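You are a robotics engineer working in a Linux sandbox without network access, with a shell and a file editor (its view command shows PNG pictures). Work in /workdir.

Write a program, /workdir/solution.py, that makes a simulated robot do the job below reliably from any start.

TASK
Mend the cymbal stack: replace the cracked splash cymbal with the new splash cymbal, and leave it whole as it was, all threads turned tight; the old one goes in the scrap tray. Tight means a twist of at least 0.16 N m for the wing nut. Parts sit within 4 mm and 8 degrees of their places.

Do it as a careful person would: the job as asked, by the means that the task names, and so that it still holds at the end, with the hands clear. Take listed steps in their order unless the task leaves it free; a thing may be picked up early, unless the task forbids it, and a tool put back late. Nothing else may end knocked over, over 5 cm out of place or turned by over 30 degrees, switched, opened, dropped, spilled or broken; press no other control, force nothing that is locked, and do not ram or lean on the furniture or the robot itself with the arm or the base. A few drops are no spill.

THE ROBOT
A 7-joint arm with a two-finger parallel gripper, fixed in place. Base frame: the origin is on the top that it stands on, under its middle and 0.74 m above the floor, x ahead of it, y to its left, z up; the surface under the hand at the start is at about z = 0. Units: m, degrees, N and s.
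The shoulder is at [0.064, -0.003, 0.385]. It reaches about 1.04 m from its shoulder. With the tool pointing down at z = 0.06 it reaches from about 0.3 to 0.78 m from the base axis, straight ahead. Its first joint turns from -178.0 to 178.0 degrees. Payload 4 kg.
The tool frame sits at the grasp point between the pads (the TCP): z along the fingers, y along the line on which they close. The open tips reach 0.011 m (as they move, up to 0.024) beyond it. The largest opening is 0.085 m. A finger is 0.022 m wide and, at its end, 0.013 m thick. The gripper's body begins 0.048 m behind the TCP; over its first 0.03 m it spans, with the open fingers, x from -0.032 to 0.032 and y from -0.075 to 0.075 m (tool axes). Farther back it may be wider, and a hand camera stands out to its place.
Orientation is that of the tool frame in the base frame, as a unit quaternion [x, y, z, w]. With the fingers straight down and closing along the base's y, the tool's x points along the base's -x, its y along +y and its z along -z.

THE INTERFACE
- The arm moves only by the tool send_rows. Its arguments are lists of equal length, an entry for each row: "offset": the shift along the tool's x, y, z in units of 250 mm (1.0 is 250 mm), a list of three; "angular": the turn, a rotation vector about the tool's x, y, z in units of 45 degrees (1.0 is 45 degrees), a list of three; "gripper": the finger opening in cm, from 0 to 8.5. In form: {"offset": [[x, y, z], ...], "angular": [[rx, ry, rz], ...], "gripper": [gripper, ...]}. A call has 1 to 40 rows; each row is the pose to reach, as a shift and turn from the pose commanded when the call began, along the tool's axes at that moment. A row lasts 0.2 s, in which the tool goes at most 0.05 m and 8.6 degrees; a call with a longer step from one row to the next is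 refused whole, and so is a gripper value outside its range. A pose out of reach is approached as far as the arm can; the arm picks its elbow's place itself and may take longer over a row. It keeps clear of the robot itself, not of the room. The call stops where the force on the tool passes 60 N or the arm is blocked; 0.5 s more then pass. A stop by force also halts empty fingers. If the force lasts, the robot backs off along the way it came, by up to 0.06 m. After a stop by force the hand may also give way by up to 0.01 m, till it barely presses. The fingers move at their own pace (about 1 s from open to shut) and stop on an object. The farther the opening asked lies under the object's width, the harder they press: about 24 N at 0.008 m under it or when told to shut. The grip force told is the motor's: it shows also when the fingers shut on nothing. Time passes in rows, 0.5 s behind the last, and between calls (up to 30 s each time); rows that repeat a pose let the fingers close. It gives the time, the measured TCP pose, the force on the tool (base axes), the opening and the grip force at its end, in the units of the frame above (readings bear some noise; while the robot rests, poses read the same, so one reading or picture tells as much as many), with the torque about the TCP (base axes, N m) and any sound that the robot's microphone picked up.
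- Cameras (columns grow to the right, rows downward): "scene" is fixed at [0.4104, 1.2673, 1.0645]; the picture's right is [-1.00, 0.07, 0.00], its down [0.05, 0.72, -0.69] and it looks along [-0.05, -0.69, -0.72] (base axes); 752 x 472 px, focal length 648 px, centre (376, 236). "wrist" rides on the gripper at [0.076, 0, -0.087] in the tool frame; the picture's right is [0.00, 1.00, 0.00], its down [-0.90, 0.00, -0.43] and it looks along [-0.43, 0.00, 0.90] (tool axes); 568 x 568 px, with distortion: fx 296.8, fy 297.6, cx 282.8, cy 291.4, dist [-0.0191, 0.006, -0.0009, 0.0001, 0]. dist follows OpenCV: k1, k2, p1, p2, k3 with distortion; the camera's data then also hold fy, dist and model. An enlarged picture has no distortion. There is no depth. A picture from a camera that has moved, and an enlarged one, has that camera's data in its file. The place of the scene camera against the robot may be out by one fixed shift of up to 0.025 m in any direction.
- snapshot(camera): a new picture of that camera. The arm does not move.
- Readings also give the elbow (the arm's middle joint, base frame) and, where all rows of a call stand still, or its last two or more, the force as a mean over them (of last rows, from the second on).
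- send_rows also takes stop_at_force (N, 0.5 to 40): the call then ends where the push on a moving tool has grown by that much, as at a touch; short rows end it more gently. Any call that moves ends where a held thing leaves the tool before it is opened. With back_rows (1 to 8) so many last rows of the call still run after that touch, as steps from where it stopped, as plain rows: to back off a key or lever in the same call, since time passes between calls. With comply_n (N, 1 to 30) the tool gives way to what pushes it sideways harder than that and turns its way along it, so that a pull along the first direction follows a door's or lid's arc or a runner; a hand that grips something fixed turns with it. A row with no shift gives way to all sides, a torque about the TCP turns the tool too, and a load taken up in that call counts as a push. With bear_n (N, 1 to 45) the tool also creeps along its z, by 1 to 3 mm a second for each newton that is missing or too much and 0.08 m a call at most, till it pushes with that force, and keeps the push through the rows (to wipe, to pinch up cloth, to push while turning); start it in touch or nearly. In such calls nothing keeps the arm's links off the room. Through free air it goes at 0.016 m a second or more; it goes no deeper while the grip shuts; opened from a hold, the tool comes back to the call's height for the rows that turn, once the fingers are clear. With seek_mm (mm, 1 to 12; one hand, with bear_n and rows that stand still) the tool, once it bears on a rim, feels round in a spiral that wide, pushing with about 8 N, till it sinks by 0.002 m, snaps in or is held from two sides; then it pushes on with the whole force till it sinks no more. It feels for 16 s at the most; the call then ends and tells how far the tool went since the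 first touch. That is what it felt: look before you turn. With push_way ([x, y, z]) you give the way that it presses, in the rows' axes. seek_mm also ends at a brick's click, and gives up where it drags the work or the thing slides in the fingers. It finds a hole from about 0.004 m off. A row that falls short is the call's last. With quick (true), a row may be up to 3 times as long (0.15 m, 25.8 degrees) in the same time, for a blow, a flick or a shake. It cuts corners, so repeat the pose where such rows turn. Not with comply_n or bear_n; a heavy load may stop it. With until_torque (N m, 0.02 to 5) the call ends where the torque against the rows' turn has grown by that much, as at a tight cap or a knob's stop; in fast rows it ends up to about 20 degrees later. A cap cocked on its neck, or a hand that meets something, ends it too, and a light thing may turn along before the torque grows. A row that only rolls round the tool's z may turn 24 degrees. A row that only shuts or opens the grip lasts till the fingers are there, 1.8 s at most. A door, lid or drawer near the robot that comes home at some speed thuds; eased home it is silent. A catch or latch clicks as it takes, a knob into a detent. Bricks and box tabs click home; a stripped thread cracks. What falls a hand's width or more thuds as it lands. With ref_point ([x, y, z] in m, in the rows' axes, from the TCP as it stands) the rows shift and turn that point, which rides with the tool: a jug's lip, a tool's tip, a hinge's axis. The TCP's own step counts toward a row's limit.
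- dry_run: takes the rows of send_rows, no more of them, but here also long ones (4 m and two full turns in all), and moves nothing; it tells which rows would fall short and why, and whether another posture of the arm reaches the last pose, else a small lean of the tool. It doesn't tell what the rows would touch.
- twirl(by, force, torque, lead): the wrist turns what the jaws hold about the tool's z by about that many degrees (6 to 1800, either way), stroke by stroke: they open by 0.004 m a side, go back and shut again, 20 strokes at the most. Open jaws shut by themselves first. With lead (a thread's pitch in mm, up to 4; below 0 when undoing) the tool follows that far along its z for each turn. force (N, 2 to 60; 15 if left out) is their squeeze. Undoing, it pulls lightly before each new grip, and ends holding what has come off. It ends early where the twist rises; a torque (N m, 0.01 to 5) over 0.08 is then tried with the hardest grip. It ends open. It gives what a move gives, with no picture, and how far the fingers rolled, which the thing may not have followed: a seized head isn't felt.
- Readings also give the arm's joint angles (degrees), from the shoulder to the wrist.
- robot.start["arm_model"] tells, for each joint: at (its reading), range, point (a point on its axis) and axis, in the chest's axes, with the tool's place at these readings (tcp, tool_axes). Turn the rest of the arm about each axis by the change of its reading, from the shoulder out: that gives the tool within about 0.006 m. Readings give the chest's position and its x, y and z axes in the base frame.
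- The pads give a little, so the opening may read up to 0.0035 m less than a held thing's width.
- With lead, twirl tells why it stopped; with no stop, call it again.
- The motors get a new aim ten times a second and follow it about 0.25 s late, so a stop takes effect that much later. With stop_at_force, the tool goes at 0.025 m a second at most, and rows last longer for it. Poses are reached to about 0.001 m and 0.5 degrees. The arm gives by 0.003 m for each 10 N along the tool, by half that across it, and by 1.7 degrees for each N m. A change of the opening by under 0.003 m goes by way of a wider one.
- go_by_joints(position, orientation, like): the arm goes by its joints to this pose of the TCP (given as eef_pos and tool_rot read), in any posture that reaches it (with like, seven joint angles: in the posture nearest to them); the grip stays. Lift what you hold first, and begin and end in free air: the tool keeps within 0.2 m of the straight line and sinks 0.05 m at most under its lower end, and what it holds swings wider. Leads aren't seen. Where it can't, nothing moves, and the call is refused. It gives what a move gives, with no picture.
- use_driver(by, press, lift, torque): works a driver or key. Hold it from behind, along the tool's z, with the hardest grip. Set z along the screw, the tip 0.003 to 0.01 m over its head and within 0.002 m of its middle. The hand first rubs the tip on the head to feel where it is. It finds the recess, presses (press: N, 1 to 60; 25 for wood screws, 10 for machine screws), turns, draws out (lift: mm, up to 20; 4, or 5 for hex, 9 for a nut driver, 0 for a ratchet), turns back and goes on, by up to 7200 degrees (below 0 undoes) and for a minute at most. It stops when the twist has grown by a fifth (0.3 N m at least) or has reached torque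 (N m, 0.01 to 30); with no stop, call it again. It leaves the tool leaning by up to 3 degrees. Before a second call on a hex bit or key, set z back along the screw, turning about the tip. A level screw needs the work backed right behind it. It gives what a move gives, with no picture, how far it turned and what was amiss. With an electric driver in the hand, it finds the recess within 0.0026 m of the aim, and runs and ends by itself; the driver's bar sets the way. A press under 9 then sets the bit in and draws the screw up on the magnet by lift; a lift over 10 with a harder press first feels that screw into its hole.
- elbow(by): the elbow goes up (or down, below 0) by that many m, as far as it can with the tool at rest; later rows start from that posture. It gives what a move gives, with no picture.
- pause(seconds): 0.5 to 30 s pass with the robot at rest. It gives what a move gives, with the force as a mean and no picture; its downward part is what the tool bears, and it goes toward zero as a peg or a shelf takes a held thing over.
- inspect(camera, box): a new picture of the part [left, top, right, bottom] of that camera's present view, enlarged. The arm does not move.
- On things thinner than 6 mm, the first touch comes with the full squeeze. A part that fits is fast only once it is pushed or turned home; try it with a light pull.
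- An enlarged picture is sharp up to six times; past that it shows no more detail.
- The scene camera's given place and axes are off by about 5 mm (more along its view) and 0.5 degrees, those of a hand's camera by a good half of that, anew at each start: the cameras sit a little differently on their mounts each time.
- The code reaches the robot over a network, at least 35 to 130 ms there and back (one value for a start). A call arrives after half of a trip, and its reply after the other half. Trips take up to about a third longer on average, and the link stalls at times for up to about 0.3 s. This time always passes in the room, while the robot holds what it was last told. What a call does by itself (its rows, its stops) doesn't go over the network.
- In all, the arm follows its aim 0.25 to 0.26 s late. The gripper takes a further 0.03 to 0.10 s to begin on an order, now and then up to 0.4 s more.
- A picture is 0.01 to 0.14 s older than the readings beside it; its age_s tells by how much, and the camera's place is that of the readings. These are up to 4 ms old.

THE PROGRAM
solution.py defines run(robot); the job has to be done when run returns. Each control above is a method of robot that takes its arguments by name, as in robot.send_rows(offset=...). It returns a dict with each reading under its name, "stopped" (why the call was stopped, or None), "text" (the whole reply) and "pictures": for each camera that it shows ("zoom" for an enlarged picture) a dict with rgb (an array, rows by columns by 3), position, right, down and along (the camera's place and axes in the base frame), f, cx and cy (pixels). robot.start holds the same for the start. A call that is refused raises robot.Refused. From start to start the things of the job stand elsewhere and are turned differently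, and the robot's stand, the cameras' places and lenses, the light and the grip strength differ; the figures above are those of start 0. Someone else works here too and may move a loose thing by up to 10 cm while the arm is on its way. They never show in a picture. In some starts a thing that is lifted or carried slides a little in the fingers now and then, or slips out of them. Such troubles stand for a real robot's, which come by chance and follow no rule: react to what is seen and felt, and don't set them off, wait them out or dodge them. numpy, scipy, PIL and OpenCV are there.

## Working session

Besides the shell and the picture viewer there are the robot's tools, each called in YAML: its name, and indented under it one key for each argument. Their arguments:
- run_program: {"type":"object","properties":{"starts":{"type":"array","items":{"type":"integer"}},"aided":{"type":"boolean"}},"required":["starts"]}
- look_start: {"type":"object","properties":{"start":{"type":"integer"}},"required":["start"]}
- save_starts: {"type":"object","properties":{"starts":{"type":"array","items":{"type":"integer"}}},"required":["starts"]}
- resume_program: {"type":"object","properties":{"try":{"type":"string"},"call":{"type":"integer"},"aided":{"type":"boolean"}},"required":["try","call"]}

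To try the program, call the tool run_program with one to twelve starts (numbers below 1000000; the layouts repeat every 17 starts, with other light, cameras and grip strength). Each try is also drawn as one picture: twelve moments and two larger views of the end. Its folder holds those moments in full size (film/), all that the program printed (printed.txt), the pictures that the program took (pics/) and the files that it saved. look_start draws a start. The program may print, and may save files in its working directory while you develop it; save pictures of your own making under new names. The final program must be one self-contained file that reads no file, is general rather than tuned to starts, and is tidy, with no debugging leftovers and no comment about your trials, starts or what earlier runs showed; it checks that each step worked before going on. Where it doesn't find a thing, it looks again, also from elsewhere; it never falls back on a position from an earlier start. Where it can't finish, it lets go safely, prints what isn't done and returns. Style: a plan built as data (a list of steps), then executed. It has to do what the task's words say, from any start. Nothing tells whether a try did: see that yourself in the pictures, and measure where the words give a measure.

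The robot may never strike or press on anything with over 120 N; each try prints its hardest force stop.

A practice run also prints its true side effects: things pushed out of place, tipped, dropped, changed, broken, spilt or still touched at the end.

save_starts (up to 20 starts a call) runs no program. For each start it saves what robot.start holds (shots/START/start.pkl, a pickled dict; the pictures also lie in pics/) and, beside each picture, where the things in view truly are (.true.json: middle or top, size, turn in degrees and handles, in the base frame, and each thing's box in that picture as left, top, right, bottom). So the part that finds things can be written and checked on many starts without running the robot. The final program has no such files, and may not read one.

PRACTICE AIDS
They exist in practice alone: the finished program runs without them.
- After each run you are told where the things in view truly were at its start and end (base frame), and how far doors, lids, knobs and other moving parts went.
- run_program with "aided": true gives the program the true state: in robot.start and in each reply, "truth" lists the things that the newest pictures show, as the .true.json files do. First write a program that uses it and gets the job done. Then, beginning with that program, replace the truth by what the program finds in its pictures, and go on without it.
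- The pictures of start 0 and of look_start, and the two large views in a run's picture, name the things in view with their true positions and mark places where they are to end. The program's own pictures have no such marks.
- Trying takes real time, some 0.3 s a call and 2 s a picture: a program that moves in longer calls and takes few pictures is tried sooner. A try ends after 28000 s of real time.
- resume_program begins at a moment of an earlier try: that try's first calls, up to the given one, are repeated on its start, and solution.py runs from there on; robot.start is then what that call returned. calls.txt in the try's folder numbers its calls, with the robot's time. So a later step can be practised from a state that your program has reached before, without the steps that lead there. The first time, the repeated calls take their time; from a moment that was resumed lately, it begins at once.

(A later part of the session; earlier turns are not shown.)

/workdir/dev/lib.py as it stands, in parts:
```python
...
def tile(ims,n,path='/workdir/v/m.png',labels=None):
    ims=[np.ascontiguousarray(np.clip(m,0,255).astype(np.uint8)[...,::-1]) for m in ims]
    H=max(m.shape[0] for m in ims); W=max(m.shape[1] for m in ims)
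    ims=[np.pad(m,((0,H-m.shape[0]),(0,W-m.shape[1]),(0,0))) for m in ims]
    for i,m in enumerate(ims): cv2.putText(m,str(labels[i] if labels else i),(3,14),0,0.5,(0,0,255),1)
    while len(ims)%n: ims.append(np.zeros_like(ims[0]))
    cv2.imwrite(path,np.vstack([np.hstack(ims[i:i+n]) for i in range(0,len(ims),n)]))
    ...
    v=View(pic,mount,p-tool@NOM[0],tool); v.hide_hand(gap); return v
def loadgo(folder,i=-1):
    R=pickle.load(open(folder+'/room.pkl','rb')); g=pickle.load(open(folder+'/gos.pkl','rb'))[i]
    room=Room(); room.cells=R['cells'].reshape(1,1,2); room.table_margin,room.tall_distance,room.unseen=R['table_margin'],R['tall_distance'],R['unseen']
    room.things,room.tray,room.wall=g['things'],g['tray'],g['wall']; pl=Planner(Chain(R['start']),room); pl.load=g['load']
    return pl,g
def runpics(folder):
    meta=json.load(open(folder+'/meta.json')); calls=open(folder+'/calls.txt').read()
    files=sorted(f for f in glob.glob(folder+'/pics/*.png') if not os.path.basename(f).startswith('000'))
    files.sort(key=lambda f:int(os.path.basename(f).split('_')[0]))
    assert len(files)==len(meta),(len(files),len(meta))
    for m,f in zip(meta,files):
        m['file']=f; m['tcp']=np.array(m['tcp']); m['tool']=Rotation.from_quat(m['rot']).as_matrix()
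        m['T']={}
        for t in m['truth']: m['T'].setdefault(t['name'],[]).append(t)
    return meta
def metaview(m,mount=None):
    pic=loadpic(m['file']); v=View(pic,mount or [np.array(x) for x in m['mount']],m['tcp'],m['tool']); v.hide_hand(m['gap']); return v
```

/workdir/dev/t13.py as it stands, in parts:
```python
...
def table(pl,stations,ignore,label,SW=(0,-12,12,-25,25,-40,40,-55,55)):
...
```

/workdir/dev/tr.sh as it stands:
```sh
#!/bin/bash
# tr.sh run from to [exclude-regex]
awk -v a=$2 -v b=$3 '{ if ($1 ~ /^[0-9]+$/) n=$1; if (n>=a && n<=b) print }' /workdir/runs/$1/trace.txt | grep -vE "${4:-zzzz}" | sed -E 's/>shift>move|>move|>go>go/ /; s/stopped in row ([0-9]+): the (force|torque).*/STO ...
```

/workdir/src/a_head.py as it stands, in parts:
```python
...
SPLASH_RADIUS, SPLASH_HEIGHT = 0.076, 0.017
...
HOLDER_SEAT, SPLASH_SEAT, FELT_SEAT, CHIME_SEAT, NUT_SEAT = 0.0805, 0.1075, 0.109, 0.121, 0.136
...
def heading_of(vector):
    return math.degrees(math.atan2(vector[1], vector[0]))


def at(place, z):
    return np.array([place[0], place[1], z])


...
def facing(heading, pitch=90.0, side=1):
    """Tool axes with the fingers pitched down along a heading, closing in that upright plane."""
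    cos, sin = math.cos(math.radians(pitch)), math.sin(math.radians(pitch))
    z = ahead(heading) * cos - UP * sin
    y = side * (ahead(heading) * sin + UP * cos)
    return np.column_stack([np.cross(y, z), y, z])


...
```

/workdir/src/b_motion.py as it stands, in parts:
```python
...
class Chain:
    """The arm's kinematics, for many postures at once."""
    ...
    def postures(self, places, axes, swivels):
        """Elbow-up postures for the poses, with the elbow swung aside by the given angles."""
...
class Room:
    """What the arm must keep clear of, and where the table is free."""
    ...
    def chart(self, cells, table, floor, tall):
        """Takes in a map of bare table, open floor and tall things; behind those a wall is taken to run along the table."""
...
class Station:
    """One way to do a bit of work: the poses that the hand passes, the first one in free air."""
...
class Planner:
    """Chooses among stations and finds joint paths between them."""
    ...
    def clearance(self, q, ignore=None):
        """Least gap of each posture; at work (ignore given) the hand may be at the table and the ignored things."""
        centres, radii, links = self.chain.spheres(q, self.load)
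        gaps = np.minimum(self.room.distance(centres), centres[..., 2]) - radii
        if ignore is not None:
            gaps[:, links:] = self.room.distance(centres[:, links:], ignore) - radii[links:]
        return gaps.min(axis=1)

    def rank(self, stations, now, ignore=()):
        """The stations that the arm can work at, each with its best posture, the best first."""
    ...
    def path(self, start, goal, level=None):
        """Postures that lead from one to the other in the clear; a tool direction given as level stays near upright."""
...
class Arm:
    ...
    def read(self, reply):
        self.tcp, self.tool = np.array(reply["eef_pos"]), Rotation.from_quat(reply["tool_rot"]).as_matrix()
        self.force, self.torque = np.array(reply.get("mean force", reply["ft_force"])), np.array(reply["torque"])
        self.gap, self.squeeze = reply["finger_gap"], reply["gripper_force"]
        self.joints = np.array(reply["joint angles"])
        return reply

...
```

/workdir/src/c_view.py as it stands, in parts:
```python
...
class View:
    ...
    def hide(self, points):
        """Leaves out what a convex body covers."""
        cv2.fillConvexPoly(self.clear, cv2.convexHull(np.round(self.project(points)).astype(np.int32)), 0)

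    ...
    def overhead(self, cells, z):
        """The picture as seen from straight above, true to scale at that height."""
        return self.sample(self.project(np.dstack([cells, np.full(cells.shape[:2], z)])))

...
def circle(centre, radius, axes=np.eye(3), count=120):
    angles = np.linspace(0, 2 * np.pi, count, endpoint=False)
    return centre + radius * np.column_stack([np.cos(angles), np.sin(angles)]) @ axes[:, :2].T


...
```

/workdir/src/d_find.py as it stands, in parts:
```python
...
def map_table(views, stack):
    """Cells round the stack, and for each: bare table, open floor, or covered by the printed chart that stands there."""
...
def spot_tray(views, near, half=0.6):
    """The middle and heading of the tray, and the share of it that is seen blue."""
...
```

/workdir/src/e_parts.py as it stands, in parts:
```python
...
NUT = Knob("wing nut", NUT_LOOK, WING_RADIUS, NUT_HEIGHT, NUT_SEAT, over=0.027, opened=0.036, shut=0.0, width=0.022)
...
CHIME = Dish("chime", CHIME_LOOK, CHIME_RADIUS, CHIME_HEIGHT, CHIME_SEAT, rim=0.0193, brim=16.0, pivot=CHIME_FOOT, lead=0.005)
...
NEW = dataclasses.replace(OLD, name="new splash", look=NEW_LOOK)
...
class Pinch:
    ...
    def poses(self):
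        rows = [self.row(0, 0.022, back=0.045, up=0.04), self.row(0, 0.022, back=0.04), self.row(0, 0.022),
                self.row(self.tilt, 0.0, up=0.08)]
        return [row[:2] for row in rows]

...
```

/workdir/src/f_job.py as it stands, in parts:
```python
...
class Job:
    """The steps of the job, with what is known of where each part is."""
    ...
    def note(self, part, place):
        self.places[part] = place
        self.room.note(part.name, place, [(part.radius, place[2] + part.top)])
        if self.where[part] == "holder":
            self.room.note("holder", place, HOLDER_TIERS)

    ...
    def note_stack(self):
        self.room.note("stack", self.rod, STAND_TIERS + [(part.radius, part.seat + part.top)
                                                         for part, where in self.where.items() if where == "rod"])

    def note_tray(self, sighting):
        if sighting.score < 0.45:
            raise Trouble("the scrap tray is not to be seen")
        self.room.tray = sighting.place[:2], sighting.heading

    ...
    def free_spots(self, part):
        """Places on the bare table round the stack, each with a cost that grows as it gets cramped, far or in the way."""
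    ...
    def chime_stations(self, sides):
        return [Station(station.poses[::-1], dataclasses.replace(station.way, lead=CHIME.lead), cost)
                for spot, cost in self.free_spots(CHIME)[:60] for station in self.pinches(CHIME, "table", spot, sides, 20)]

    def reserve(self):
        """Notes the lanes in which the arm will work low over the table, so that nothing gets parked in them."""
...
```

```bash
cd /workdir; grep -n -E "TROUBLE|sight |go cost" runs/022_start33/trace.txt | head -70; cat > dev/t27.py <<'E'
import sys; sys.path.insert(0,'/workdir/dev')
from lib import *
pl,g=loadgo('/workdir/runs/022_start32',-1)
print(len(g['stations']),g['k'],g['a'],g['things'].keys())
sts=[Station(p,None,c) for p,c in g['stations']]
r=pl.rank(sts,g['joints'],g['k'].get('ignore',()))
print(len(r),g['joints'])
for s in r[:10]: print(round(s.cost,1),s.posture.round(0),s.poses[0][0],pl.path(g['joints'],s.posture) is not None)
print(pl.clearance(g['joints'][None]))
E
python3 dev/t27.py; W=200 dev/tr.sh 022_start32 100 120
```

```text
7:   go cost 0.3 of 2 cpu 0.0
11:   go cost 0.6 of 1 cpu 0.0
16:   go cost 1.5 of 6 cpu 0.1
30:   go cost 0.1 of 12 cpu 0.0
37:   go cost 0.7 of 12 cpu 0.1
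115:   go cost 0.8 of 240 cpu 0.4
125:   go cost 0.3 of 102 cpu 0.4
135:   go cost 4.8 of 112 cpu 0.8
143:   go cost 1.4 of 12 cpu 0.1
152:   go cost 2.8 of 240 cpu 0.4
162:   go cost 2.4 of 204 cpu 0.8
173:   go cost 0.9 of 224 cpu 2.2
183:   go cost 0.3 of 12 cpu 0.0
189:   go cost 1.5 of 408 cpu 1.6
198:   go cost 2.9 of 102 cpu 0.7
201:   TROUBLE ('the stand is no longer where it was',)
203:   go cost 2.9 of 102 cpu 0.7
207:   sight new splash [-0.4, -0.4, 0.0]
226:   go cost 0.3 of 12 cpu 0.0
232:   go cost 0.8 of 12 cpu 0.2
239:   go cost 0.5 of 12 cpu 0.1
243:   sight middle felt [0.3, 0.3, -0.8]
274:   TROUBLE ('the middle felt does not seat',)
276:   go cost 0.4 of 12 cpu 0.0
280:   sight middle felt [0.2, 0.0, -0.2]
297:   go cost 0.2 of 12 cpu 0.1
302:   go cost 0.4 of 102 cpu 0.4
311:   go cost 1.7 of 51 cpu 0.3
315:   sight chime [0.2, -0.1, 1.5]
363:   sight chime [-0.3, 0.1, -0.5]
380:   go cost 0.2 of 12 cpu 0.0
385:   go cost 0.6 of 2 cpu 0.0
394:   go cost 1.0 of 24 cpu 0.3
402:   sight wing nut [-0.1, 0.3, -0.4]
508:   go cost 0.3 of 12 cpu 0.0
100 194 attempt>park [460.6,492.8,259.5] h45 F[-0.1,0.0,-1.0] T-0.03 g20.2/40 q[50,52,-3,52,2,76,83] dq3 
101 196 attempt>park [460.9,493.0,86.9] h45 F[0.4,-1.0,-0.1] T-0.03 g20.2/40 q[50,63,-2,61,2,56,83] dq2 
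 go cost 2.3 of 240 cpu 0.4
102 198 attempt>park>sink [460.6,492.7,42.7] h45 F[-1.0,0.0,-0.6] T0.0 g20.2/40 
103 201 attempt>park>sink [461.5,493.8,27.0] h45 F[0.7,-0.3,0.0] T-0.02 g20.2/40 STOP11
104 202 attempt>park>grip [461.5,493.7,27.0] h45 F[-0.1,-0.1,0.1] T0.01 g36.3/0 
105 203 attempt>park [460.6,491.8,92.3] h45 F[-1.3,-1.2,0.1] T0.01 g36.3/0 
106 204 attempt>take_dish [460.7,493.1,92.5] h45 F[-0.1,-0.1,-0.2] T0.0 g22.5/0 
107 207 attempt>take_dish [460.7,492.4,260.2] h45 F[0.1,0.2,0.1] T0.0 g22.5/0 q[50,52,-3,52,2,76,83] dq1 
108 210 attempt>take_dish [279.5,377.6,259.8] h143 F[-0.3,-1.0,-0.5] T0.03 g22.5/0 q[85,61,-13,82,56,105,114] dq1 
109 211 attempt>take_dish [280.1,378.9,191.3] h143 F[0.7,0.3,-0.5] T0.01 g22.5/0 q[85,69,-12,80,56,102,109] dq0 
 go cost 0.3 of 102 cpu 0.5
110 211 attempt>take_dish>confirm>look [280.1,378.9,191.3] h143 F[0.7,0.3,-0.5] T0.01 g22.5/0 PIC9
111 212 attempt>take_dish [283.3,375.7,160.6] h143 F[0.1,0.0,0.2] T0.01 g22.5/0 
112 214 attempt>take_dish [288.8,371.6,148.8] h143 F[-0.5,0.3,-0.4] T0.0 g22.5/0 
113 216 attempt>take_dish [315.7,352.0,148.1] h143 F[0.9,0.5,-1.3] T-0.02 g22.5/0 
114 218 attempt>take_dish [313.6,353.2,142.0] h143 F[0.3,0.1,-0.3] T0.02 g2.4/35 
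115 220 attempt>take_dish>lift [313.7,352.9,220.3] h143 F[-0.2,0.3,-0.4] T-0.01 g2.4/35 
 TROUBLE ('no clear way for the arm',)
 TROUBLE ('no clear way for the arm',)
 TROUBLE ('no clear way for the arm',)
 TROUBLE ('no clear way for the arm',)
 TROUBLE ('no clear way for the arm',)
 TROUBLE ('no clear way for the arm',)
 TROUBLE ('no clear way for the arm',)
 TROUBLE ('no clear way for the arm',)
 TROUBLE ('no clear way for the arm',)
 TROUBLE ('no clear way for the arm',)Traceback (most recent call last):
  File "/workdir/dev/t27.py", line 3, in <module>
    pl,g=loadgo('/workdir/runs/022_start32',-1)
         ~~~~~~^^^^^^^^^^^^^^^^^^^^^^^^^^^^^^^^
  File "/workdir/dev/lib.py", line 32, in loadgo
    R=pickle.load(open(folder+'/room.pkl','rb')); g=pickle.load(open(folder+'/gos.pkl','rb'))[i]
                  ~~~~^^^^^^^^^^^^^^^^^^^^^^^^^
FileNotFoundError: [Errno 2] No such file or directory: '/workdir/runs/022_start32/room.pkl'
```

```bash
cd /workdir && ls -la runs/022_start32 runs/022_start33; W=220 dev/tr.sh 022_start32 0 30
```

```text
runs/022_start32:
total 2816
drwxr-xr-x  4 agent agent    4096 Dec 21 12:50 .
drwxr-xr-x 55 agent agent    4096 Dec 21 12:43 ..
-rw-r--r--  1 agent agent    2391 Jan  1  1970 calls.txt
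drwxr-xr-x  2 agent agent    4096 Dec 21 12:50 film
-rw-r--r--  1 agent agent 1410390 Jan  1  1970 film.png
-rw-r--r--  1 agent agent 1319108 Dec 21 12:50 gos.pkl
-rw-r--r--  1 agent agent   18247 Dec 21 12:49 meta.json
drwxr-xr-x  2 agent agent    4096 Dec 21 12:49 pics
-rw-r--r--  1 agent agent     827 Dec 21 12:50 printed.txt
-rw-r--r--  1 agent agent   83143 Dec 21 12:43 solution.py
-rw-r--r--  1 agent agent   14042 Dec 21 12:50 trace.txt

runs/022_start33:
total 2852
drwxr-xr-x  4 agent agent    4096 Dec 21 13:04 .
drwxr-xr-x 55 agent agent    4096 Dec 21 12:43 ..
-rw-r--r--  1 agent agent    9822 Jan  1  1970 calls.txt
drwxr-xr-x  2 agent agent    4096 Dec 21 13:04 film
-rw-r--r--  1 agent agent 1434317 Jan  1  1970 film.png
-rw-r--r--  1 agent agent 1219420 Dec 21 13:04 gos.pkl
-rw-r--r--  1 agent agent   75371 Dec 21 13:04 meta.json
drwxr-xr-x  2 agent agent    4096 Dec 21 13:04 pics
-rw-r--r--  1 agent agent     129 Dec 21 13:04 printed.txt
-rw-r--r--  1 agent agent   83143 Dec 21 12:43 solution.py
-rw-r--r--  1 agent agent   58546 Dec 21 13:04 trace.txt
1 0 attempt>survey>lookouts>room [48.1,472.6,311.9] h90 F[0.8,0.1,-0.8] T0.01 g85.1/0 PIC0
 spot r54 [362.1,316.6,0.0] 0.29 0.0
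 spot r54 [358.1,298.6,0.0] 0.54 0.0
2 5 attempt>survey [47.8,472.4,430.9] h90 F[-0.1,-0.7,-0.5] T0.02 g85.1/0 
3 7 attempt>survey>look_down [367.3,288.8,443.5] h40 F[0.3,0.3,1.0] T-0.01 g85.1/0 q[46,15,4,82,-1,83,88] dq3 
 go cost 0.1 of 2 cpu 0.0
4 7 attempt>survey>look_down>look [367.3,288.8,443.5] h40 F[0.3,0.3,1.0] T-0.01 g85.1/0 PIC1
 spot r54 [360.1,318.6,0.0] 0.95 0.0
5 18 attempt>survey>look_down [351.0,328.1,443.4] h-140 F[0.6,0.7,-0.4] T-0.02 g85.1/0 q[50,17,2,79,-1,84,-98] dq2 
 go cost 0.6 of 1 cpu 0.0
6 18 attempt>survey>look_down>look [351.0,328.1,443.4] h-140 F[0.6,0.7,-0.4] T-0.02 g85.1/0 PIC2
 spot r76 [214.1,186.6,80.5] 0.94 0.0
 spot r76 [212.1,186.6,80.5] 0.93 0.0
7 23 attempt>measure [334.1,349.4,271.0] h-140 F[-0.5,-0.2,-0.4] T-0.02 g85.1/0 q[53,26,1,99,0,55,-101] dq1 
 go cost 1.5 of 6 cpu 0.1
8 24 attempt>measure [334.4,349.4,271.5] h-140 F[-0.1,0.3,0.5] T0.0 g85.1/0 
9 24 attempt>measure>look [334.4,349.4,271.5] h-140 F[-0.1,0.3,0.5] T0.0 g85.1/0 PIC3
10 27 attempt>measure [293.2,320.8,230.7] h-50 F[-1.2,-0.4,0.4] T0.0 g85.1/0 
11 27 attempt>measure>look [293.2,320.8,230.7] h-50 F[-1.2,-0.4,0.4] T0.0 g85.1/0 PIC4
12 30 attempt>measure [426.7,309.2,230.4] h40 F[0.0,-0.3,0.2] T0.01 g85.1/0 
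13 30 attempt>measure>look [426.7,309.2,230.4] h40 F[0.0,-0.3,0.2] T0.01 g85.1/0 PIC5
14 32 attempt>measure [366.3,311.0,206.2] h40 F[-0.7,-0.6,0.5] T-0.04 g85.1/0 
15 32 attempt>measure>look [366.3,311.0,206.2] h40 F[-0.7,-0.6,0.5] T-0.04 g85.1/0 PIC6
 spot r54 [360.1,318.6,0.0] 0.81 0.0
 spot r54 [360.1,316.6,0.0] 0.68 0.0
 spot r54 [360.1,316.6,0.0] 0.77 0.0
 spot r54 [360.1,316.6,0.0] 0.60 0.0
16 43 attempt>unscrew>grip_nut>look_down [387.3,272.2,272.8] h30 F[-1.3,-0.1,0.2] T0.02 g85.1/0 q[39,24,-1,102,0,54,80] dq1 
 go cost 0.1 of 12 cpu 0.0
17 43 attempt>unscrew>grip_nut>look_down>look [387.3,272.2,272.8] h30 F[-1.3,-0.1,0.2] T0.02 g85.1/0 PIC7
 spot r54 [360.7,318.1,121.0] 0.96 0.0
18 43 attempt>unscrew>grip_nut>look [387.3,272.2,272.8] h30 F[-1.3,-0.1,0.2] T0.02 g85.1/0 PIC8
 spot r11 [361.4,318.8,136.0] 0.49 48.0
19 46 attempt>unscrew>grip_nut [386.8,272.1,272.1] h30 F[-0.0,0.0,-0.0] T-0.02 g36.0/0 
20 50 attempt>unscrew>grip_nut [360.8,318.6,217.1] h-42 F[0.1,0.0,-0.7] T0.0 g36.0/0 q[47,31,0,104,0,46,2] dq0 
 go cost 0.7 of 12 cpu 0.2
21 51 attempt>unscrew>grip_nut [360.3,318.4,199.6] h-42 F[-0.1,0.5,-1.1] T0.0 g36.0/0 
22 54 attempt>unscrew>grip_nut [360.3,317.8,162.6] h-42 F[-0.2,-0.1,0.1] T-0.03 g36.0/0 
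23 54 attempt>unscrew>grip_nut>settle [361.4,318.0,164.1] h-42 F[0.6,0.3,-0.2] T0.0 g36.0/0 
24 55 attempt>unscrew>grip_nut>settle [360.4,318.0,162.8] h-42 F[0.9,0.4,-0.6] T-0.02 g36.0/0 
25 56 attempt>unscrew>grip_nut>shut_on>grip [360.5,317.9,162.8] h-42 F[0.3,-0.2,0.3] T-0.01 g21.9/40 
26 58 attempt>unscrew>wind>roll [360.8,318.2,163.0] h8 F[0.0,-3.5,1.2] T0.0 g20.4/40 
27 61 attempt>unscrew>wind>roll [360.6,318.0,163.6] h138 F[0.9,-1.4,-0.5] T0.0 g20.4/40 
28 62 attempt>unscrew>grip_anew [359.8,318.6,163.7] h138 F[0.1,-0.3,-0.1] T0.0 g61.9/0 
29 63 attempt>unscrew>grip_anew [361.0,318.3,163.8] h138 F[0.2,-0.3,-0.5] T0.0 g61.9/0 
30 66 attempt>unscrew>grip_anew>roll [360.5,318.6,163.7] h-42 F[-1.9,-0.4,-0.1] T-0.02 g61.9/0 
```

View /workdir/runs/022_start32/film.png

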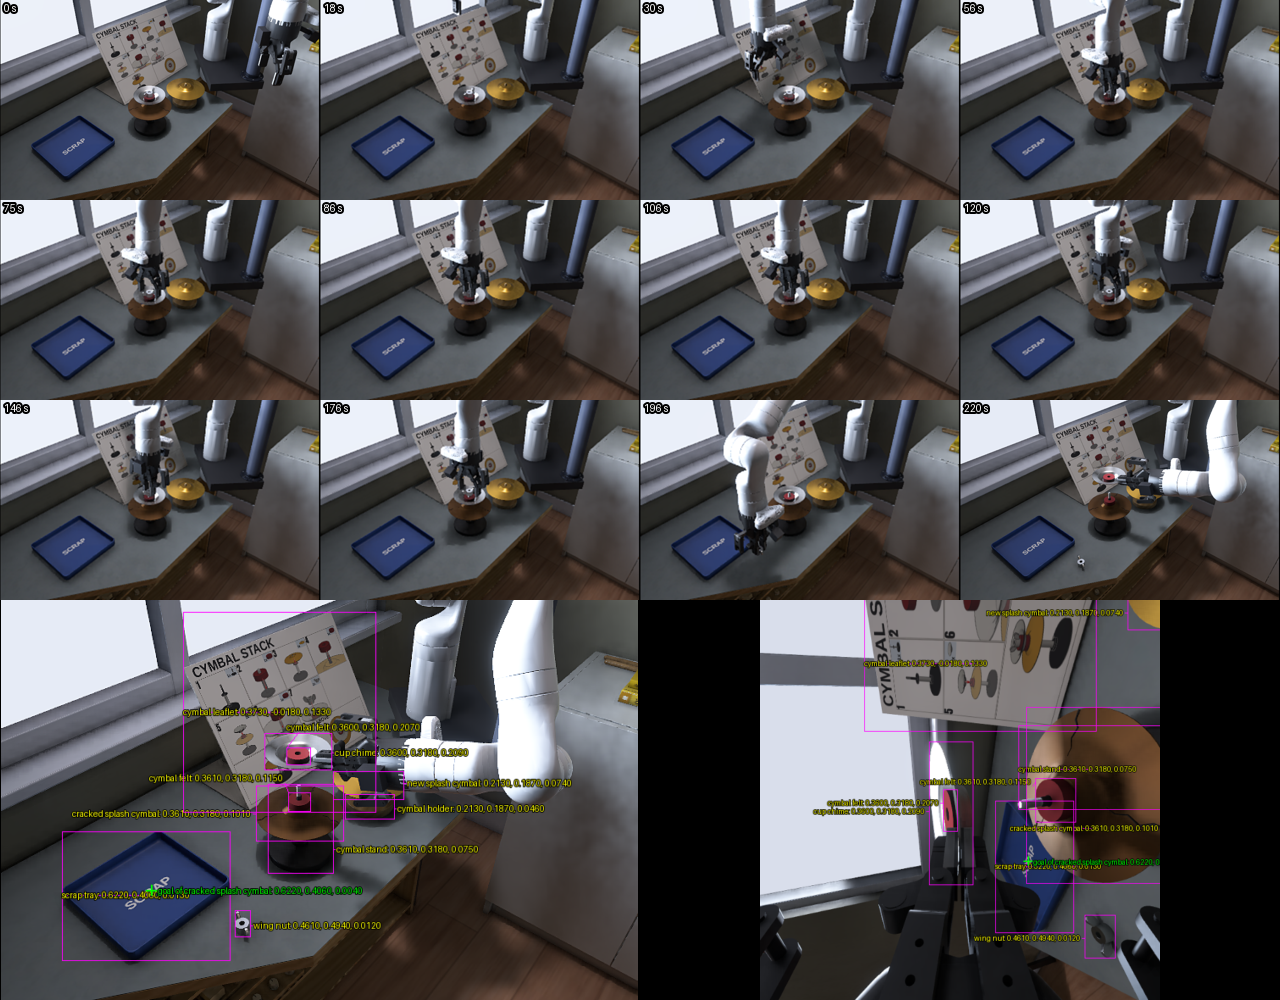

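```bash
cd /workdir && cat dev/t10.py | head -40; python3 - <<'E'
s=open('/workdir/dev/lib.py').read()
a=s.index("def loadgo"); b=s.index("def runpics")
s=s[:a]+s[b:]+'''
def roomof(folder):
    M=runpics(folder); vs=[metaview(m) for m in M if m['who'].endswith('survey>look_down>look')]
    rod=np.array([m['rod'] for m in M if m['rod']][0])
    for view in vs: view.hide(np.vstack([circle(at(rod, z), SPLASH_RADIUS + 0.006, count=24) for z in (0.085, 0.115)]))
    room=Room(); maps=map_table(vs,rod); room.chart(*maps)
    return room,vs,maps,rod
def loadgo(folder,i=-1):
    g=pickle.load(open(folder+'/gos.pkl','rb'))[i]; room=roomof(folder)[0]
    start=pickle.load(open('/workdir/shots/%d/start.pkl'%(int(folder.split('start')[1])%17),'rb'))
    room.things,room.tray,room.wall=g['things'],g['tray'],g['wall']; pl=Planner(Chain(start),room); pl.load=g['load']
    return pl,g
'''
open('/workdir/dev/lib.py','w').write(s)
E
cat >> dev/t27.py <<'E'
room,vs,(cells,table,floor,chart),rod=roomof('/workdir/runs/022_start32')
im=np.zeros((*table.shape,3)); im[table]=(90,110,100); im[floor]=(100,50,0); im[chart]=(220,220,180)
for s in sts:
    p=(s.poses[1][0][:2]-cells[0,0])/Room.CELL; im[int(p[1]),int(p[0])]=(255,0,0)
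tile([cv2.resize(x,(600,600),interpolation=0)[::-1] for x in [im]+[v.overhead(cells,0)[0] for v in vs]],3)
E
python3 dev/t27.py
```

```text
exec(open('/workdir/dev/lib.py').read())
class Fake:
    def __init__(s,st): s.start=st
def mkjob(s,d,T):
    st=pickle.load(open(f'/workdir/shots/{s}/start.pkl','rb'))
    job=Job(Fake(st)); room=job.room
    job.rod=rod=at(T['cymbal stand']['centre'],0); job.note_stack(); job.note(NEW,at(T['new splash cymbal']['centre'],HOLDER_SEAT))
    views=[mkview(e) for e in d['log'][:4]]
    for view in views: view.hide(np.vstack([circle(at(rod, z), SPLASH_RADIUS + 0.006, count=24) for z in (0.085, 0.115)]))
    room.chart(*map_table(views,rod)); tr=spot_tray(views,rod); room.tray=tr.place[:2],tr.heading
    q,_=job.planner.chain.postures(np.array([at(rod,0.3)]),np.array([facing(heading_of(rod))]),np.array([0])); job.arm.joints=q[0]
    return job
if __name__=='__main__':
  for s,d,T in logs():
    job=mkjob(s,d,T); job.reserve(); pl=job.planner; rod=job.rod
    for p in (NUT,CHIME,FELT):
        job.where[p]='table'; job.note_stack()
        if p is CHIME:
            pl.load=CHIME.spheres(Pinch(CHIME,at(rod,CHIME.seat),0,16.,1,CHIME.lead).hold())
            r=pl.rank(job.chime_stations((1,)),job.arm.joints); c=r[0].cost; sp=r[0].way.place; pl.load=np.zeros((0,4))
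        else: sp,c=job.free_spots(p)[0]
        job.note(p,sp); print(p.name,(sp-rod)[:2],round(c,1),end='; ')
    r=pl.rank([Station(p.poses(),p) for p in job.pinches(OLD,at(rod,OLD.seat),-3.,OLD.lead)],job.arm.joints,('stack',)); print('old',round(r[0].cost,1),r[0].way.side,end='; ')
    job.where[OLD]='hand'; job.note_stack()
    out=[]
    for side in (1,-1):
        hold=Pinch(OLD,at(rod,OLD.seat),0,-3.0,side,OLD.lead).hold(); pl.load=OLD.spheres(hold)
        r=pl.rank(job.tray_stations(hold),job.arm.joints,('tray',))
        out.append((len(r),[(x.way,round(float(x.cost),1)) for x in r[:1]]))
    pl.load=np.zeros((0,4))
    r=pl.rank([Station(p.poses(),p) for p in job.pinches(NEW,job.places[NEW],3.,NEW.lead)],job.arm.joints,(NEW.name,'holder')); print('new',round(r[0].cost,1),r[0].way.side,end='; ')
    print(s,out)
176 {'ignore': (), 'level': array([ 0.  , -0.96, -0.28])} () dict_keys(['stack', 'new splash', 'holder', 'wing nut'])
0 [ 81.3  63.5 -11.9  87.1  58.3  98.8 109.3]
[0.03]
```

View /workdir/v/m.png

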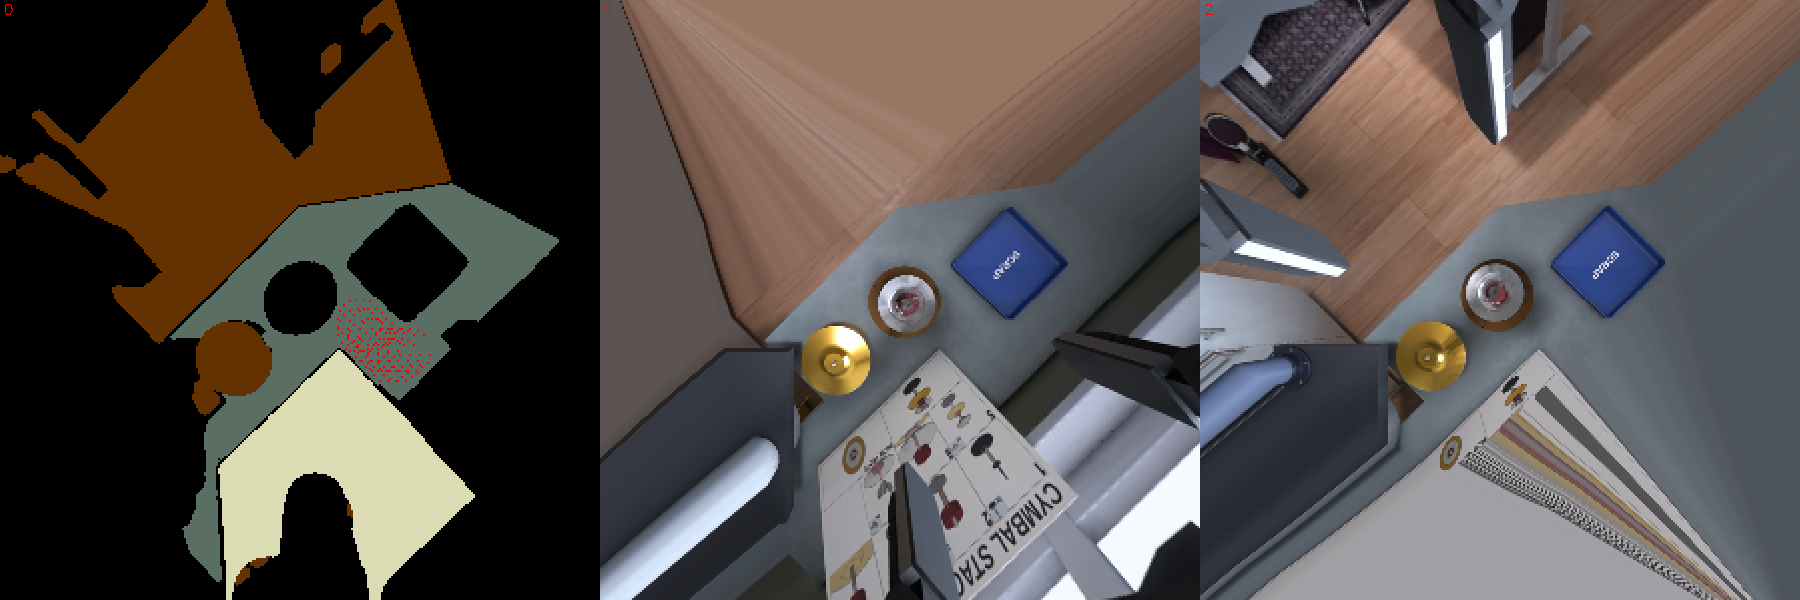

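```bash
cd /workdir && cat >> dev/lib.py <<'E'
class Fake:
    def __init__(s,st): s.start=st
def jobof(folder):
    room,vs,maps,rod=roomof(folder); M=runpics(folder)
    job=Job(Fake(pickle.load(open('/workdir/shots/%d/start.pkl'%(int(folder.split('start')[1])%17),'rb'))))
    job.room.chart(*maps); job.rod=rod; job.note_stack(); job.note_tray(spot_tray(vs,rod))
    job.note(NEW,at([t for m in M for t in m['truth'] if t['name']=='new splash cymbal'][0]['centre'],HOLDER_SEAT))
    q,_=job.planner.chain.postures(np.array([at(rod,0.3)]),np.array([facing(heading_of(rod))]),np.array([0])); job.arm.joints=q[0]
    return job
E
cat > dev/t28.py <<'E'
import sys; sys.path.insert(0,'/workdir/dev')
from lib import *
job=jobof('/workdir/runs/022_start32'); job.reserve(); print(job.lanes.keys().__len__())
r=job.planner.rank(job.chime_stations((1,-1)),job.arm.joints,())
for s in r[:8]: print(round(s.cost,1),s.way.place,s.way.heading,s.way.side)
print([(p[:2],round(c,1)) for p,c in job.free_spots(CHIME)[:70:5]],len(job.free_spots(CHIME)))
print([(p[:2],round(c,1)) for p,c in job.free_spots(NUT)[:8]])
E
python3 dev/t28.py
```

```text
4
4.2 [0.44 0.49 0.  ] -21.39562784725816 -1
4.5 [0.44 0.49 0.  ] -21.39562784725816 1
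5.1 [0.44 0.49 0.  ] -1.3956278472581616 1
5.5 [0.46 0.49 0.  ] -22.988235535145577 -1
5.8 [0.46 0.49 0.  ] -22.988235535145577 1
7.0 [0.46 0.49 0.  ] -2.988235535145577 1
7.9 [0.44 0.49 0.  ] -1.3956278472581616 -1
10.3 [0.61 0.17 0.  ] -54.5519615972662 1
[(array([0.59, 0.19]), np.float64(3.4)), (array([0.56, 0.19]), np.float64(4.0)), (array([0.59, 0.17]), np.float64(4.5))] 13
[(array([0.51, 0.27]), np.float64(1.1)), (array([0.51, 0.24]), np.float64(1.3)), (array([0.59, 0.19]), np.float64(1.4)), (array([0.54, 0.24]), np.float64(1.4)), (array([0.56, 0.22]), np.float64(1.5)), (array([0.54, 0.22]), np.float64(1.5)), (array([0.56, 0.19]), np.float64(1.5)), (array([0.61, 0.17]), np.float64(1.8))]
```

```bash
cd /workdir && W=190 dev/tr.sh 022_start33 150 262 'go cost|spot r'
```

```text
150 305 attempt>scrap [555.6,463.3,152.5] h140 F[0.3,-0.4,-1.4] T0.0 g2.0/29 q[67,88,-1,28,64,95,150] dq1 
151 305 attempt>scrap>look [555.6,463.3,152.5] h140 F[0.3,-0.4,-1.4] T0.0 g2.0/29 PIC12
152 310 attempt>scrap>lay [577.5,443.2,93.9] h141 F[-0.9,0.1,-1.5] T0.0 g2.0/29 
153 311 attempt>scrap>lay [577.8,443.1,89.2] h141 F[0.6,0.4,-1.0] T0.03 g2.0/30 
154 313 attempt>scrap>lay [577.8,443.5,79.0] h140 F[-0.3,-1.0,-1.1] T-0.05 g2.0/29 STOP7
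155 319 attempt>scrap>lay [521.9,490.5,140.8] h140 F[0.1,0.4,-0.9] T0.02 g29.8/0 
156 319 attempt>check_tray>look [521.9,490.5,140.8] h140 F[0.1,0.4,-0.9] T0.02 g29.8/0 PIC13
157 322 attempt>take_dish>locate>look_down [461.6,326.2,283.7] h121 F[-1.7,0.3,0.0] T-0.04 g29.8/0 q[48,39,-8,79,28,73,146] dq2 
158 324 attempt>take_dish>locate>look_down [281.8,161.5,331.2] h90 F[-0.2,0.3,0.1] T-0.01 g29.8/0 q[33,1,-3,121,0,58,144] dq3 
159 324 attempt>take_dish>locate>look_down>look [281.8,161.5,331.2] h90 F[-0.2,0.3,0.1] T-0.01 g29.8/0 PIC14
160 325 attempt>take_dish [282.0,161.6,331.0] h90 F[0.0,0.0,0.0] T0.0 g22.1/0 
161 330 attempt>take_dish [252.5,225.8,229.1] h109 F[0.5,-0.5,-0.3] T0.01 g22.1/0 q[63,43,0,97,13,82,123] dq2 
162 333 attempt>take_dish [190.9,263.9,115.4] h119 F[-0.1,0.2,1.0] T-0.05 g22.1/0 q[91,85,1,73,27,107,101] dq1 
163 333 attempt>take_dish>confirm>look [190.9,263.9,115.4] h119 F[-0.1,0.2,1.0] T-0.05 g22.1/0 PIC15
164 334 attempt>take_dish [193.4,259.2,84.8] h118 F[0.0,0.1,0.8] T0.0 g22.1/0 
165 335 attempt>take_dish [197.3,253.4,72.6] h119 F[-0.5,0.0,0.1] T0.0 g22.1/0 
166 338 attempt>take_dish [212.1,224.6,72.6] h120 F[0.6,0.3,0.7] T-0.02 g22.1/0 
167 341 attempt>take_dish [211.7,225.1,85.9] h118 F[0.6,-0.4,0.0] T0.0 g2.3/30 
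168 344 attempt>take_dish>lift [211.0,225.1,163.5] h118 F[-0.7,-0.8,-0.2] T-0.03 g2.3/29 
169 346 attempt>stack [210.6,224.0,259.8] h118 F[-0.3,0.4,-1.3] T0.01 g2.3/30 q[89,64,0,93,30,107,101] dq1 
170 348 attempt>stack [298.9,354.5,183.4] h-30 F[0.5,0.0,-1.3] T0.0 g2.3/30 q[93,79,0,82,59,104,105] dq1 
171 348 attempt>stack>look [298.9,354.5,183.4] h-30 F[0.5,0.0,-1.3] T0.0 g2.3/30 PIC16
 TROUBLE ('the stand is no longer where it was',)
172 350 attempt>stack [292.0,346.6,184.2] h-25 F[-0.3,0.7,-1.1] T-0.01 g2.3/30 q[89,78,-11,90,67,107,96] dq0 
173 350 attempt>stack>look [292.0,346.6,184.2] h-25 F[-0.3,0.7,-1.1] T-0.01 g2.3/30 PIC17
174 350 attempt>stack>thread>sh>sight_hold>look [292.0,346.6,184.2] h-25 F[-0.3,0.7,-1.1] T-0.01 g2.3/30 PIC18
 sight new splash [-0.4,-0.4,0.0]
175 353 attempt>stack>thread>sink [291.3,347.0,150.5] h-26 F[0.5,-0.2,-1.0] T-0.01 g2.3/30 
176 354 attempt>stack>thread>settle [292.3,346.9,148.9] h-27 F[-0.4,-0.2,-1.6] T0.01 g2.3/30 
177 355 attempt>stack>thread>settle [291.1,347.0,148.6] h-27 F[-0.5,-0.2,-1.6] T-0.02 g2.3/30 
178 356 attempt>stack>thread>settle [292.3,346.8,147.0] h-27 F[0.2,0.1,-0.9] T0.02 g2.3/30 
179 356 attempt>stack>thread>settle [292.1,346.6,147.9] h-27 F[-0.3,-0.2,-1.6] T0.0 g2.3/30 
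180 359 attempt>stack>thread>sink [292.0,346.7,141.9] h-27 F[-0.3,-0.4,-1.6] T0.04 g2.3/30 STOP8
181 360 attempt>stack>thread>lift [291.8,346.5,147.9] h-27 F[-0.5,0.0,-1.4] T-0.01 g2.3/30 
182 360 attempt>stack>thread>settle [292.9,346.1,147.5] h-27 F[-0.1,-0.6,-1.3] T0.01 g2.3/30 
183 361 attempt>stack>thread>settle [292.8,346.3,148.3] h-27 F[0.3,0.1,-1.6] T0.0 g2.3/30 
184 362 attempt>stack>thread>settle [294.0,346.3,147.7] h-27 F[-0.1,-0.4,-0.8] T0.01 g2.3/29 
185 365 attempt>stack>thread>sink [293.3,345.9,135.0] h-27 F[-0.3,-0.1,-1.1] T0.03 g2.3/30 
186 368 attempt>stack>seat>sink [293.7,346.1,106.4] h-27 F[0.5,0.3,-1.1] T0.02 g2.3/29 
187 370 attempt>stack>seat>sink [293.9,346.1,102.4] h-27 F[0.3,0.0,0.0] T-0.03 g2.3/30 STOP7
188 374 attempt>stack>leave_rim [258.2,362.2,97.5] h-25 F[-0.5,0.5,-0.7] T-0.01 g22.0/0 
189 375 attempt>stack>leave_rim [251.4,365.3,143.4] h-24 F[0.0,-0.1,-0.1] T-0.02 g22.0/0 
190 376 attempt>take_knob>locate>look_down [250.9,364.6,260.5] h-22 F[0.7,0.3,0.9] T-0.01 g22.0/0 q[98,68,-3,91,59,106,106] dq1 
191 380 attempt>take_knob>locate>look_down [366.6,234.0,193.7] h34 F[-0.2,0.1,0.5] T0.01 g22.0/0 q[58,53,-2,87,30,83,58] dq1 
192 383 attempt>take_knob>locate>look_down [553.5,174.9,251.0] h-60 F[0.3,0.0,0.0] T0.04 g22.0/0 q[19,37,0,84,0,59,10] dq0 
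193 383 attempt>take_knob>locate>look_down>look [553.5,174.9,251.0] h-60 F[0.3,0.0,0.0] T0.04 g22.0/0 PIC19
194 384 attempt>take_knob [553.2,175.2,250.9] h-60 F[-0.2,0.0,0.2] T0.02 g52.0/0 
195 389 attempt>take_knob [619.4,329.8,241.3] h22 F[-0.3,0.0,0.6] T0.0 g52.0/0 q[25,42,-6,79,0,40,84] dq1 
196 394 attempt>take_knob [585.2,192.9,89.5] h90 F[-0.6,0.1,-0.4] T0.03 g52.0/0 q[20,55,-1,82,1,43,159] dq1 
197 394 attempt>take_knob>confirm>look [585.2,192.9,89.5] h90 F[-0.6,0.1,-0.4] T0.03 g52.0/0 PIC20
198 395 attempt>take_knob [586.0,194.2,54.2] h90 F[0.0,-0.3,0.1] T0.03 g52.0/0 
199 397 attempt>take_knob [585.5,193.4,25.1] h90 F[0.1,0.1,0.2] T0.01 g52.0/0 
200 399 attempt>take_knob>shut_on>grip [585.7,193.4,25.1] h90 F[-0.1,-0.1,0.1] T-0.03 g37.6/27 
201 401 attempt>take_knob>lift [585.4,193.3,100.8] h90 F[0.2,-0.5,0.7] T0.02 g37.6/27 
202 404 attempt>stack [356.9,317.3,214.9] h90 F[0.1,0.0,0.5] T-0.02 g37.6/27 q[46,30,-1,105,1,45,132] dq1 
203 404 attempt>stack>look [356.9,317.3,214.9] h90 F[0.1,0.0,0.5] T-0.02 g37.6/27 PIC21
204 404 attempt>stack>thread>sh>sight_hold>look [356.9,317.3,214.9] h90 F[0.1,0.0,0.5] T-0.02 g37.6/27 PIC22
 sight middle felt [0.3,0.3,-0.8]
205 405 attempt>stack>thread>settle [358.4,316.7,215.6] h90 F[0.5,0.4,-0.2] T0.0 g37.6/27 
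206 407 attempt>stack>thread>sink [358.1,316.6,179.5] h90 F[-0.2,-0.8,1.1] T0.02 g37.6/27 
207 408 attempt>stack>thread>settle [357.4,316.7,178.8] h90 F[-0.2,0.4,0.3] T0.0 g37.6/27 
208 411 attempt>stack>thread>sink [358.5,316.9,169.9] h90 F[0.9,-0.4,-0.1] T-0.02 g37.6/27 STOP12
209 412 attempt>stack>thread>lift [357.6,317.0,178.8] h90 F[0.1,-0.4,-0.3] T-0.02 g37.6/27 
210 413 attempt>stack>thread>settle [357.4,315.5,178.5] h90 F[-0.3,-1.2,-0.9] T0.03 g37.6/28 
211 415 attempt>stack>thread>sink [357.6,315.7,174.7] h90 F[0.1,-0.1,0.2] T-0.03 g37.6/27 STOP6
212 416 attempt>stack>thread>lift [357.1,315.5,178.4] h90 F[0.8,-0.1,0.7] T-0.01 g37.6/27 
213 416 attempt>stack>thread>settle [358.4,315.2,178.3] h90 F[0.2,0.3,0.3] T-0.03 g37.6/27 
214 420 attempt>stack>thread>sink [358.7,316.1,164.7] h90 F[1.4,1.0,-0.4] T0.03 g37.4/27 
215 422 attempt>stack>seat>sink [358.8,316.1,153.8] h90 F[0.5,0.3,0.7] T0.02 g37.4/27 STOP6
216 422 attempt>stack>seat [358.9,316.4,156.8] h90 F[-0.2,-0.1,-0.2] T0.04 g37.4/27 
217 424 attempt>stack>seat [359.0,316.9,156.7] h90 F[-0.8,0.4,0.4] T0.02 g37.4/27 
218 425 attempt>stack>seat>sink [358.9,316.1,153.7] h90 F[-0.5,-0.4,-0.1] T-0.01 g37.4/27 STOP3
219 426 attempt>stack>seat [359.1,317.2,156.8] h90 F[0.0,-0.4,0.6] T0.02 g37.4/28 
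220 428 attempt>stack>seat [358.7,316.2,156.6] h90 F[0.0,0.4,0.8] T-0.02 g37.4/27 STOP5
221 429 attempt>stack>seat>sink [358.8,316.2,153.7] h90 F[-0.1,0.9,-0.1] T0.0 g37.4/27 STOP3
222 430 attempt>stack>seat [358.6,315.9,157.2] h90 F[0.1,0.3,-1.0] T-0.01 g37.4/28 
223 431 attempt>stack>seat [358.4,316.2,157.0] h90 F[0.9,-0.2,0.1] T-0.04 g37.4/27 STOP3
224 432 attempt>stack>seat>sink [358.5,316.4,153.7] h90 F[0.5,-0.6,1.2] T-0.03 g37.4/27 STOP3
225 433 attempt>stack>seat [358.6,316.4,156.9] h90 F[0.6,0.7,-0.7] T-0.01 g37.4/27 
226 435 attempt>stack>seat [358.9,316.0,156.8] h90 F[0.0,-0.5,0.0] T0.01 g37.4/27 STOP4
227 436 attempt>stack>seat>sink [359.0,316.1,153.7] h90 F[-0.3,0.9,0.6] T-0.03 g37.4/27 STOP3
228 437 attempt>stack>seat [358.7,316.1,156.8] h90 F[-0.1,-0.9,-1.0] T-0.01 g37.4/27 
229 438 attempt>stack>seat [358.4,316.4,156.7] h90 F[0.5,-0.7,0.6] T-0.01 g37.4/27 STOP3
230 440 attempt>stack>seat>sink [358.6,316.4,153.7] h90 F[-0.2,-0.6,0.3] T0.01 g37.4/27 STOP4
231 440 attempt>stack>seat [358.6,316.0,157.0] h90 F[1.6,1.2,-1.2] T-0.02 g37.4/27 
232 442 attempt>stack>seat [359.6,315.9,156.9] h90 F[-0.8,-0.4,0.0] T0.03 g37.4/27 
233 444 attempt>stack>seat>sink [359.9,316.5,139.2] h90 F[1.8,1.4,-1.4] T0.01 g37.4/27 STOP7
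234 446 attempt>stack>seat>lift [359.7,315.9,215.6] h90 F[0.1,0.3,0.1] T-0.02 g37.4/27 
 TROUBLE ('the middle felt does not seat',)
235 447 attempt>stack [357.1,317.3,215.1] h90 F[-0.4,-0.5,-0.6] T0.0 g37.4/27 q[46,30,-1,105,1,45,132] dq1 
236 447 attempt>stack>look [357.1,317.3,215.1] h90 F[-0.4,-0.5,-0.6] T0.0 g37.4/27 PIC23
237 447 attempt>stack>thread>sh>sight_hold>look [357.1,317.3,215.1] h90 F[-0.4,-0.5,-0.6] T0.0 g37.4/27 PIC24
 sight middle felt [0.2,0.0,-0.2]
238 449 attempt>stack>thread>settle [358.3,317.2,214.9] h90 F[-0.6,1.0,-0.4] T0.0 g37.4/27 
239 451 attempt>stack>thread>sink [357.7,317.0,179.7] h90 F[-0.7,-0.8,-1.0] T0.02 g37.4/27 
240 452 attempt>stack>thread>settle [357.7,317.3,178.8] h90 F[0.0,0.2,-1.2] T0.01 g37.4/27 
241 452 attempt>stack>thread>settle [357.7,317.3,178.9] h90 F[0.3,0.7,0.8] T0.01 g37.4/27 
242 453 attempt>stack>thread>settle [358.7,315.8,178.0] h90 F[0.0,-0.2,0.9] T0.01 g37.4/27 
243 454 attempt>stack>thread>settle [357.6,317.1,177.9] h90 F[0.3,0.5,-0.3] T0.03 g37.4/27 
244 457 attempt>stack>thread>sink [358.3,316.9,165.0] h90 F[-0.2,0.3,1.2] T-0.01 g37.4/27 
245 459 attempt>stack>seat>sink [358.4,316.9,154.8] h90 F[0.8,0.1,-1.1] T0.04 g37.4/27 STOP6
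246 460 attempt>stack>seat [358.2,317.1,158.1] h90 F[-0.3,0.8,0.2] T0.02 g37.4/27 
247 461 attempt>stack>seat [359.3,316.8,158.1] h90 F[0.0,-0.5,-0.2] T0.01 g37.4/27 
248 463 attempt>stack>seat>sink [359.7,316.4,138.8] h90 F[0.2,1.4,-1.2] T-0.01 g37.4/27 
249 465 attempt>stack>seat>sink [359.5,316.8,134.2] h90 F[0.9,0.7,-0.2] T0.01 g37.4/27 STOP7
250 466 attempt>stack>grip [359.5,316.8,134.1] h90 F[0.0,0.1,0.0] T0.01 g52.4/0 
251 468 attempt>stack [357.6,316.4,220.7] h90 F[-0.9,0.1,-0.8] T0.0 g52.4/0 
252 470 attempt>take_dish>locate>look_down [423.5,401.4,236.2] h75 F[-0.1,0.1,0.4] T-0.02 g52.4/0 q[47,40,-1,80,1,60,116] dq1 
253 472 attempt>take_dish>locate>look_down [466.6,474.4,249.3] h60 F[0.2,-0.1,0.0] T-0.01 g52.4/0 q[50,51,1,56,0,73,101] dq1 
254 472 attempt>take_dish>locate>look_down>look [466.6,474.4,249.3] h60 F[0.2,-0.1,0.0] T-0.01 g52.4/0 PIC25
255 473 attempt>take_dish [466.6,474.1,250.9] h60 F[-0.1,-0.1,-0.2] T0.0 g22.6/0 
256 477 attempt>take_dish [350.8,551.6,72.2] h145 F[-0.1,0.0,-0.5] T0.02 g22.6/0 q[82,85,0,34,43,90,141] dq0 
257 477 attempt>take_dish>confirm>look [350.8,551.6,72.2] h145 F[-0.1,0.0,-0.5] T0.02 g22.6/0 PIC26
258 478 attempt>take_dish [353.8,549.3,44.6] h145 F[-0.2,0.1,-0.5] T-0.02 g22.6/0 
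259 479 attempt>take_dish [359.3,546.1,32.1] h145 F[-0.2,-0.2,0.8] T0.02 g22.6/0 
260 482 attempt>take_dish [386.8,526.8,32.6] h145 F[1.2,-0.2,-0.3] T-0.01 g22.6/0 
261 486 attempt>take_dish [394.2,521.5,53.6] h145 F[0.2,-0.3,0.9] T0.01 g2.5/29 
262 488 attempt>take_dish>lift [394.2,521.0,125.3] h145 F[-0.9,0.1,-1.2] T-0.01 g2.5/30 
```

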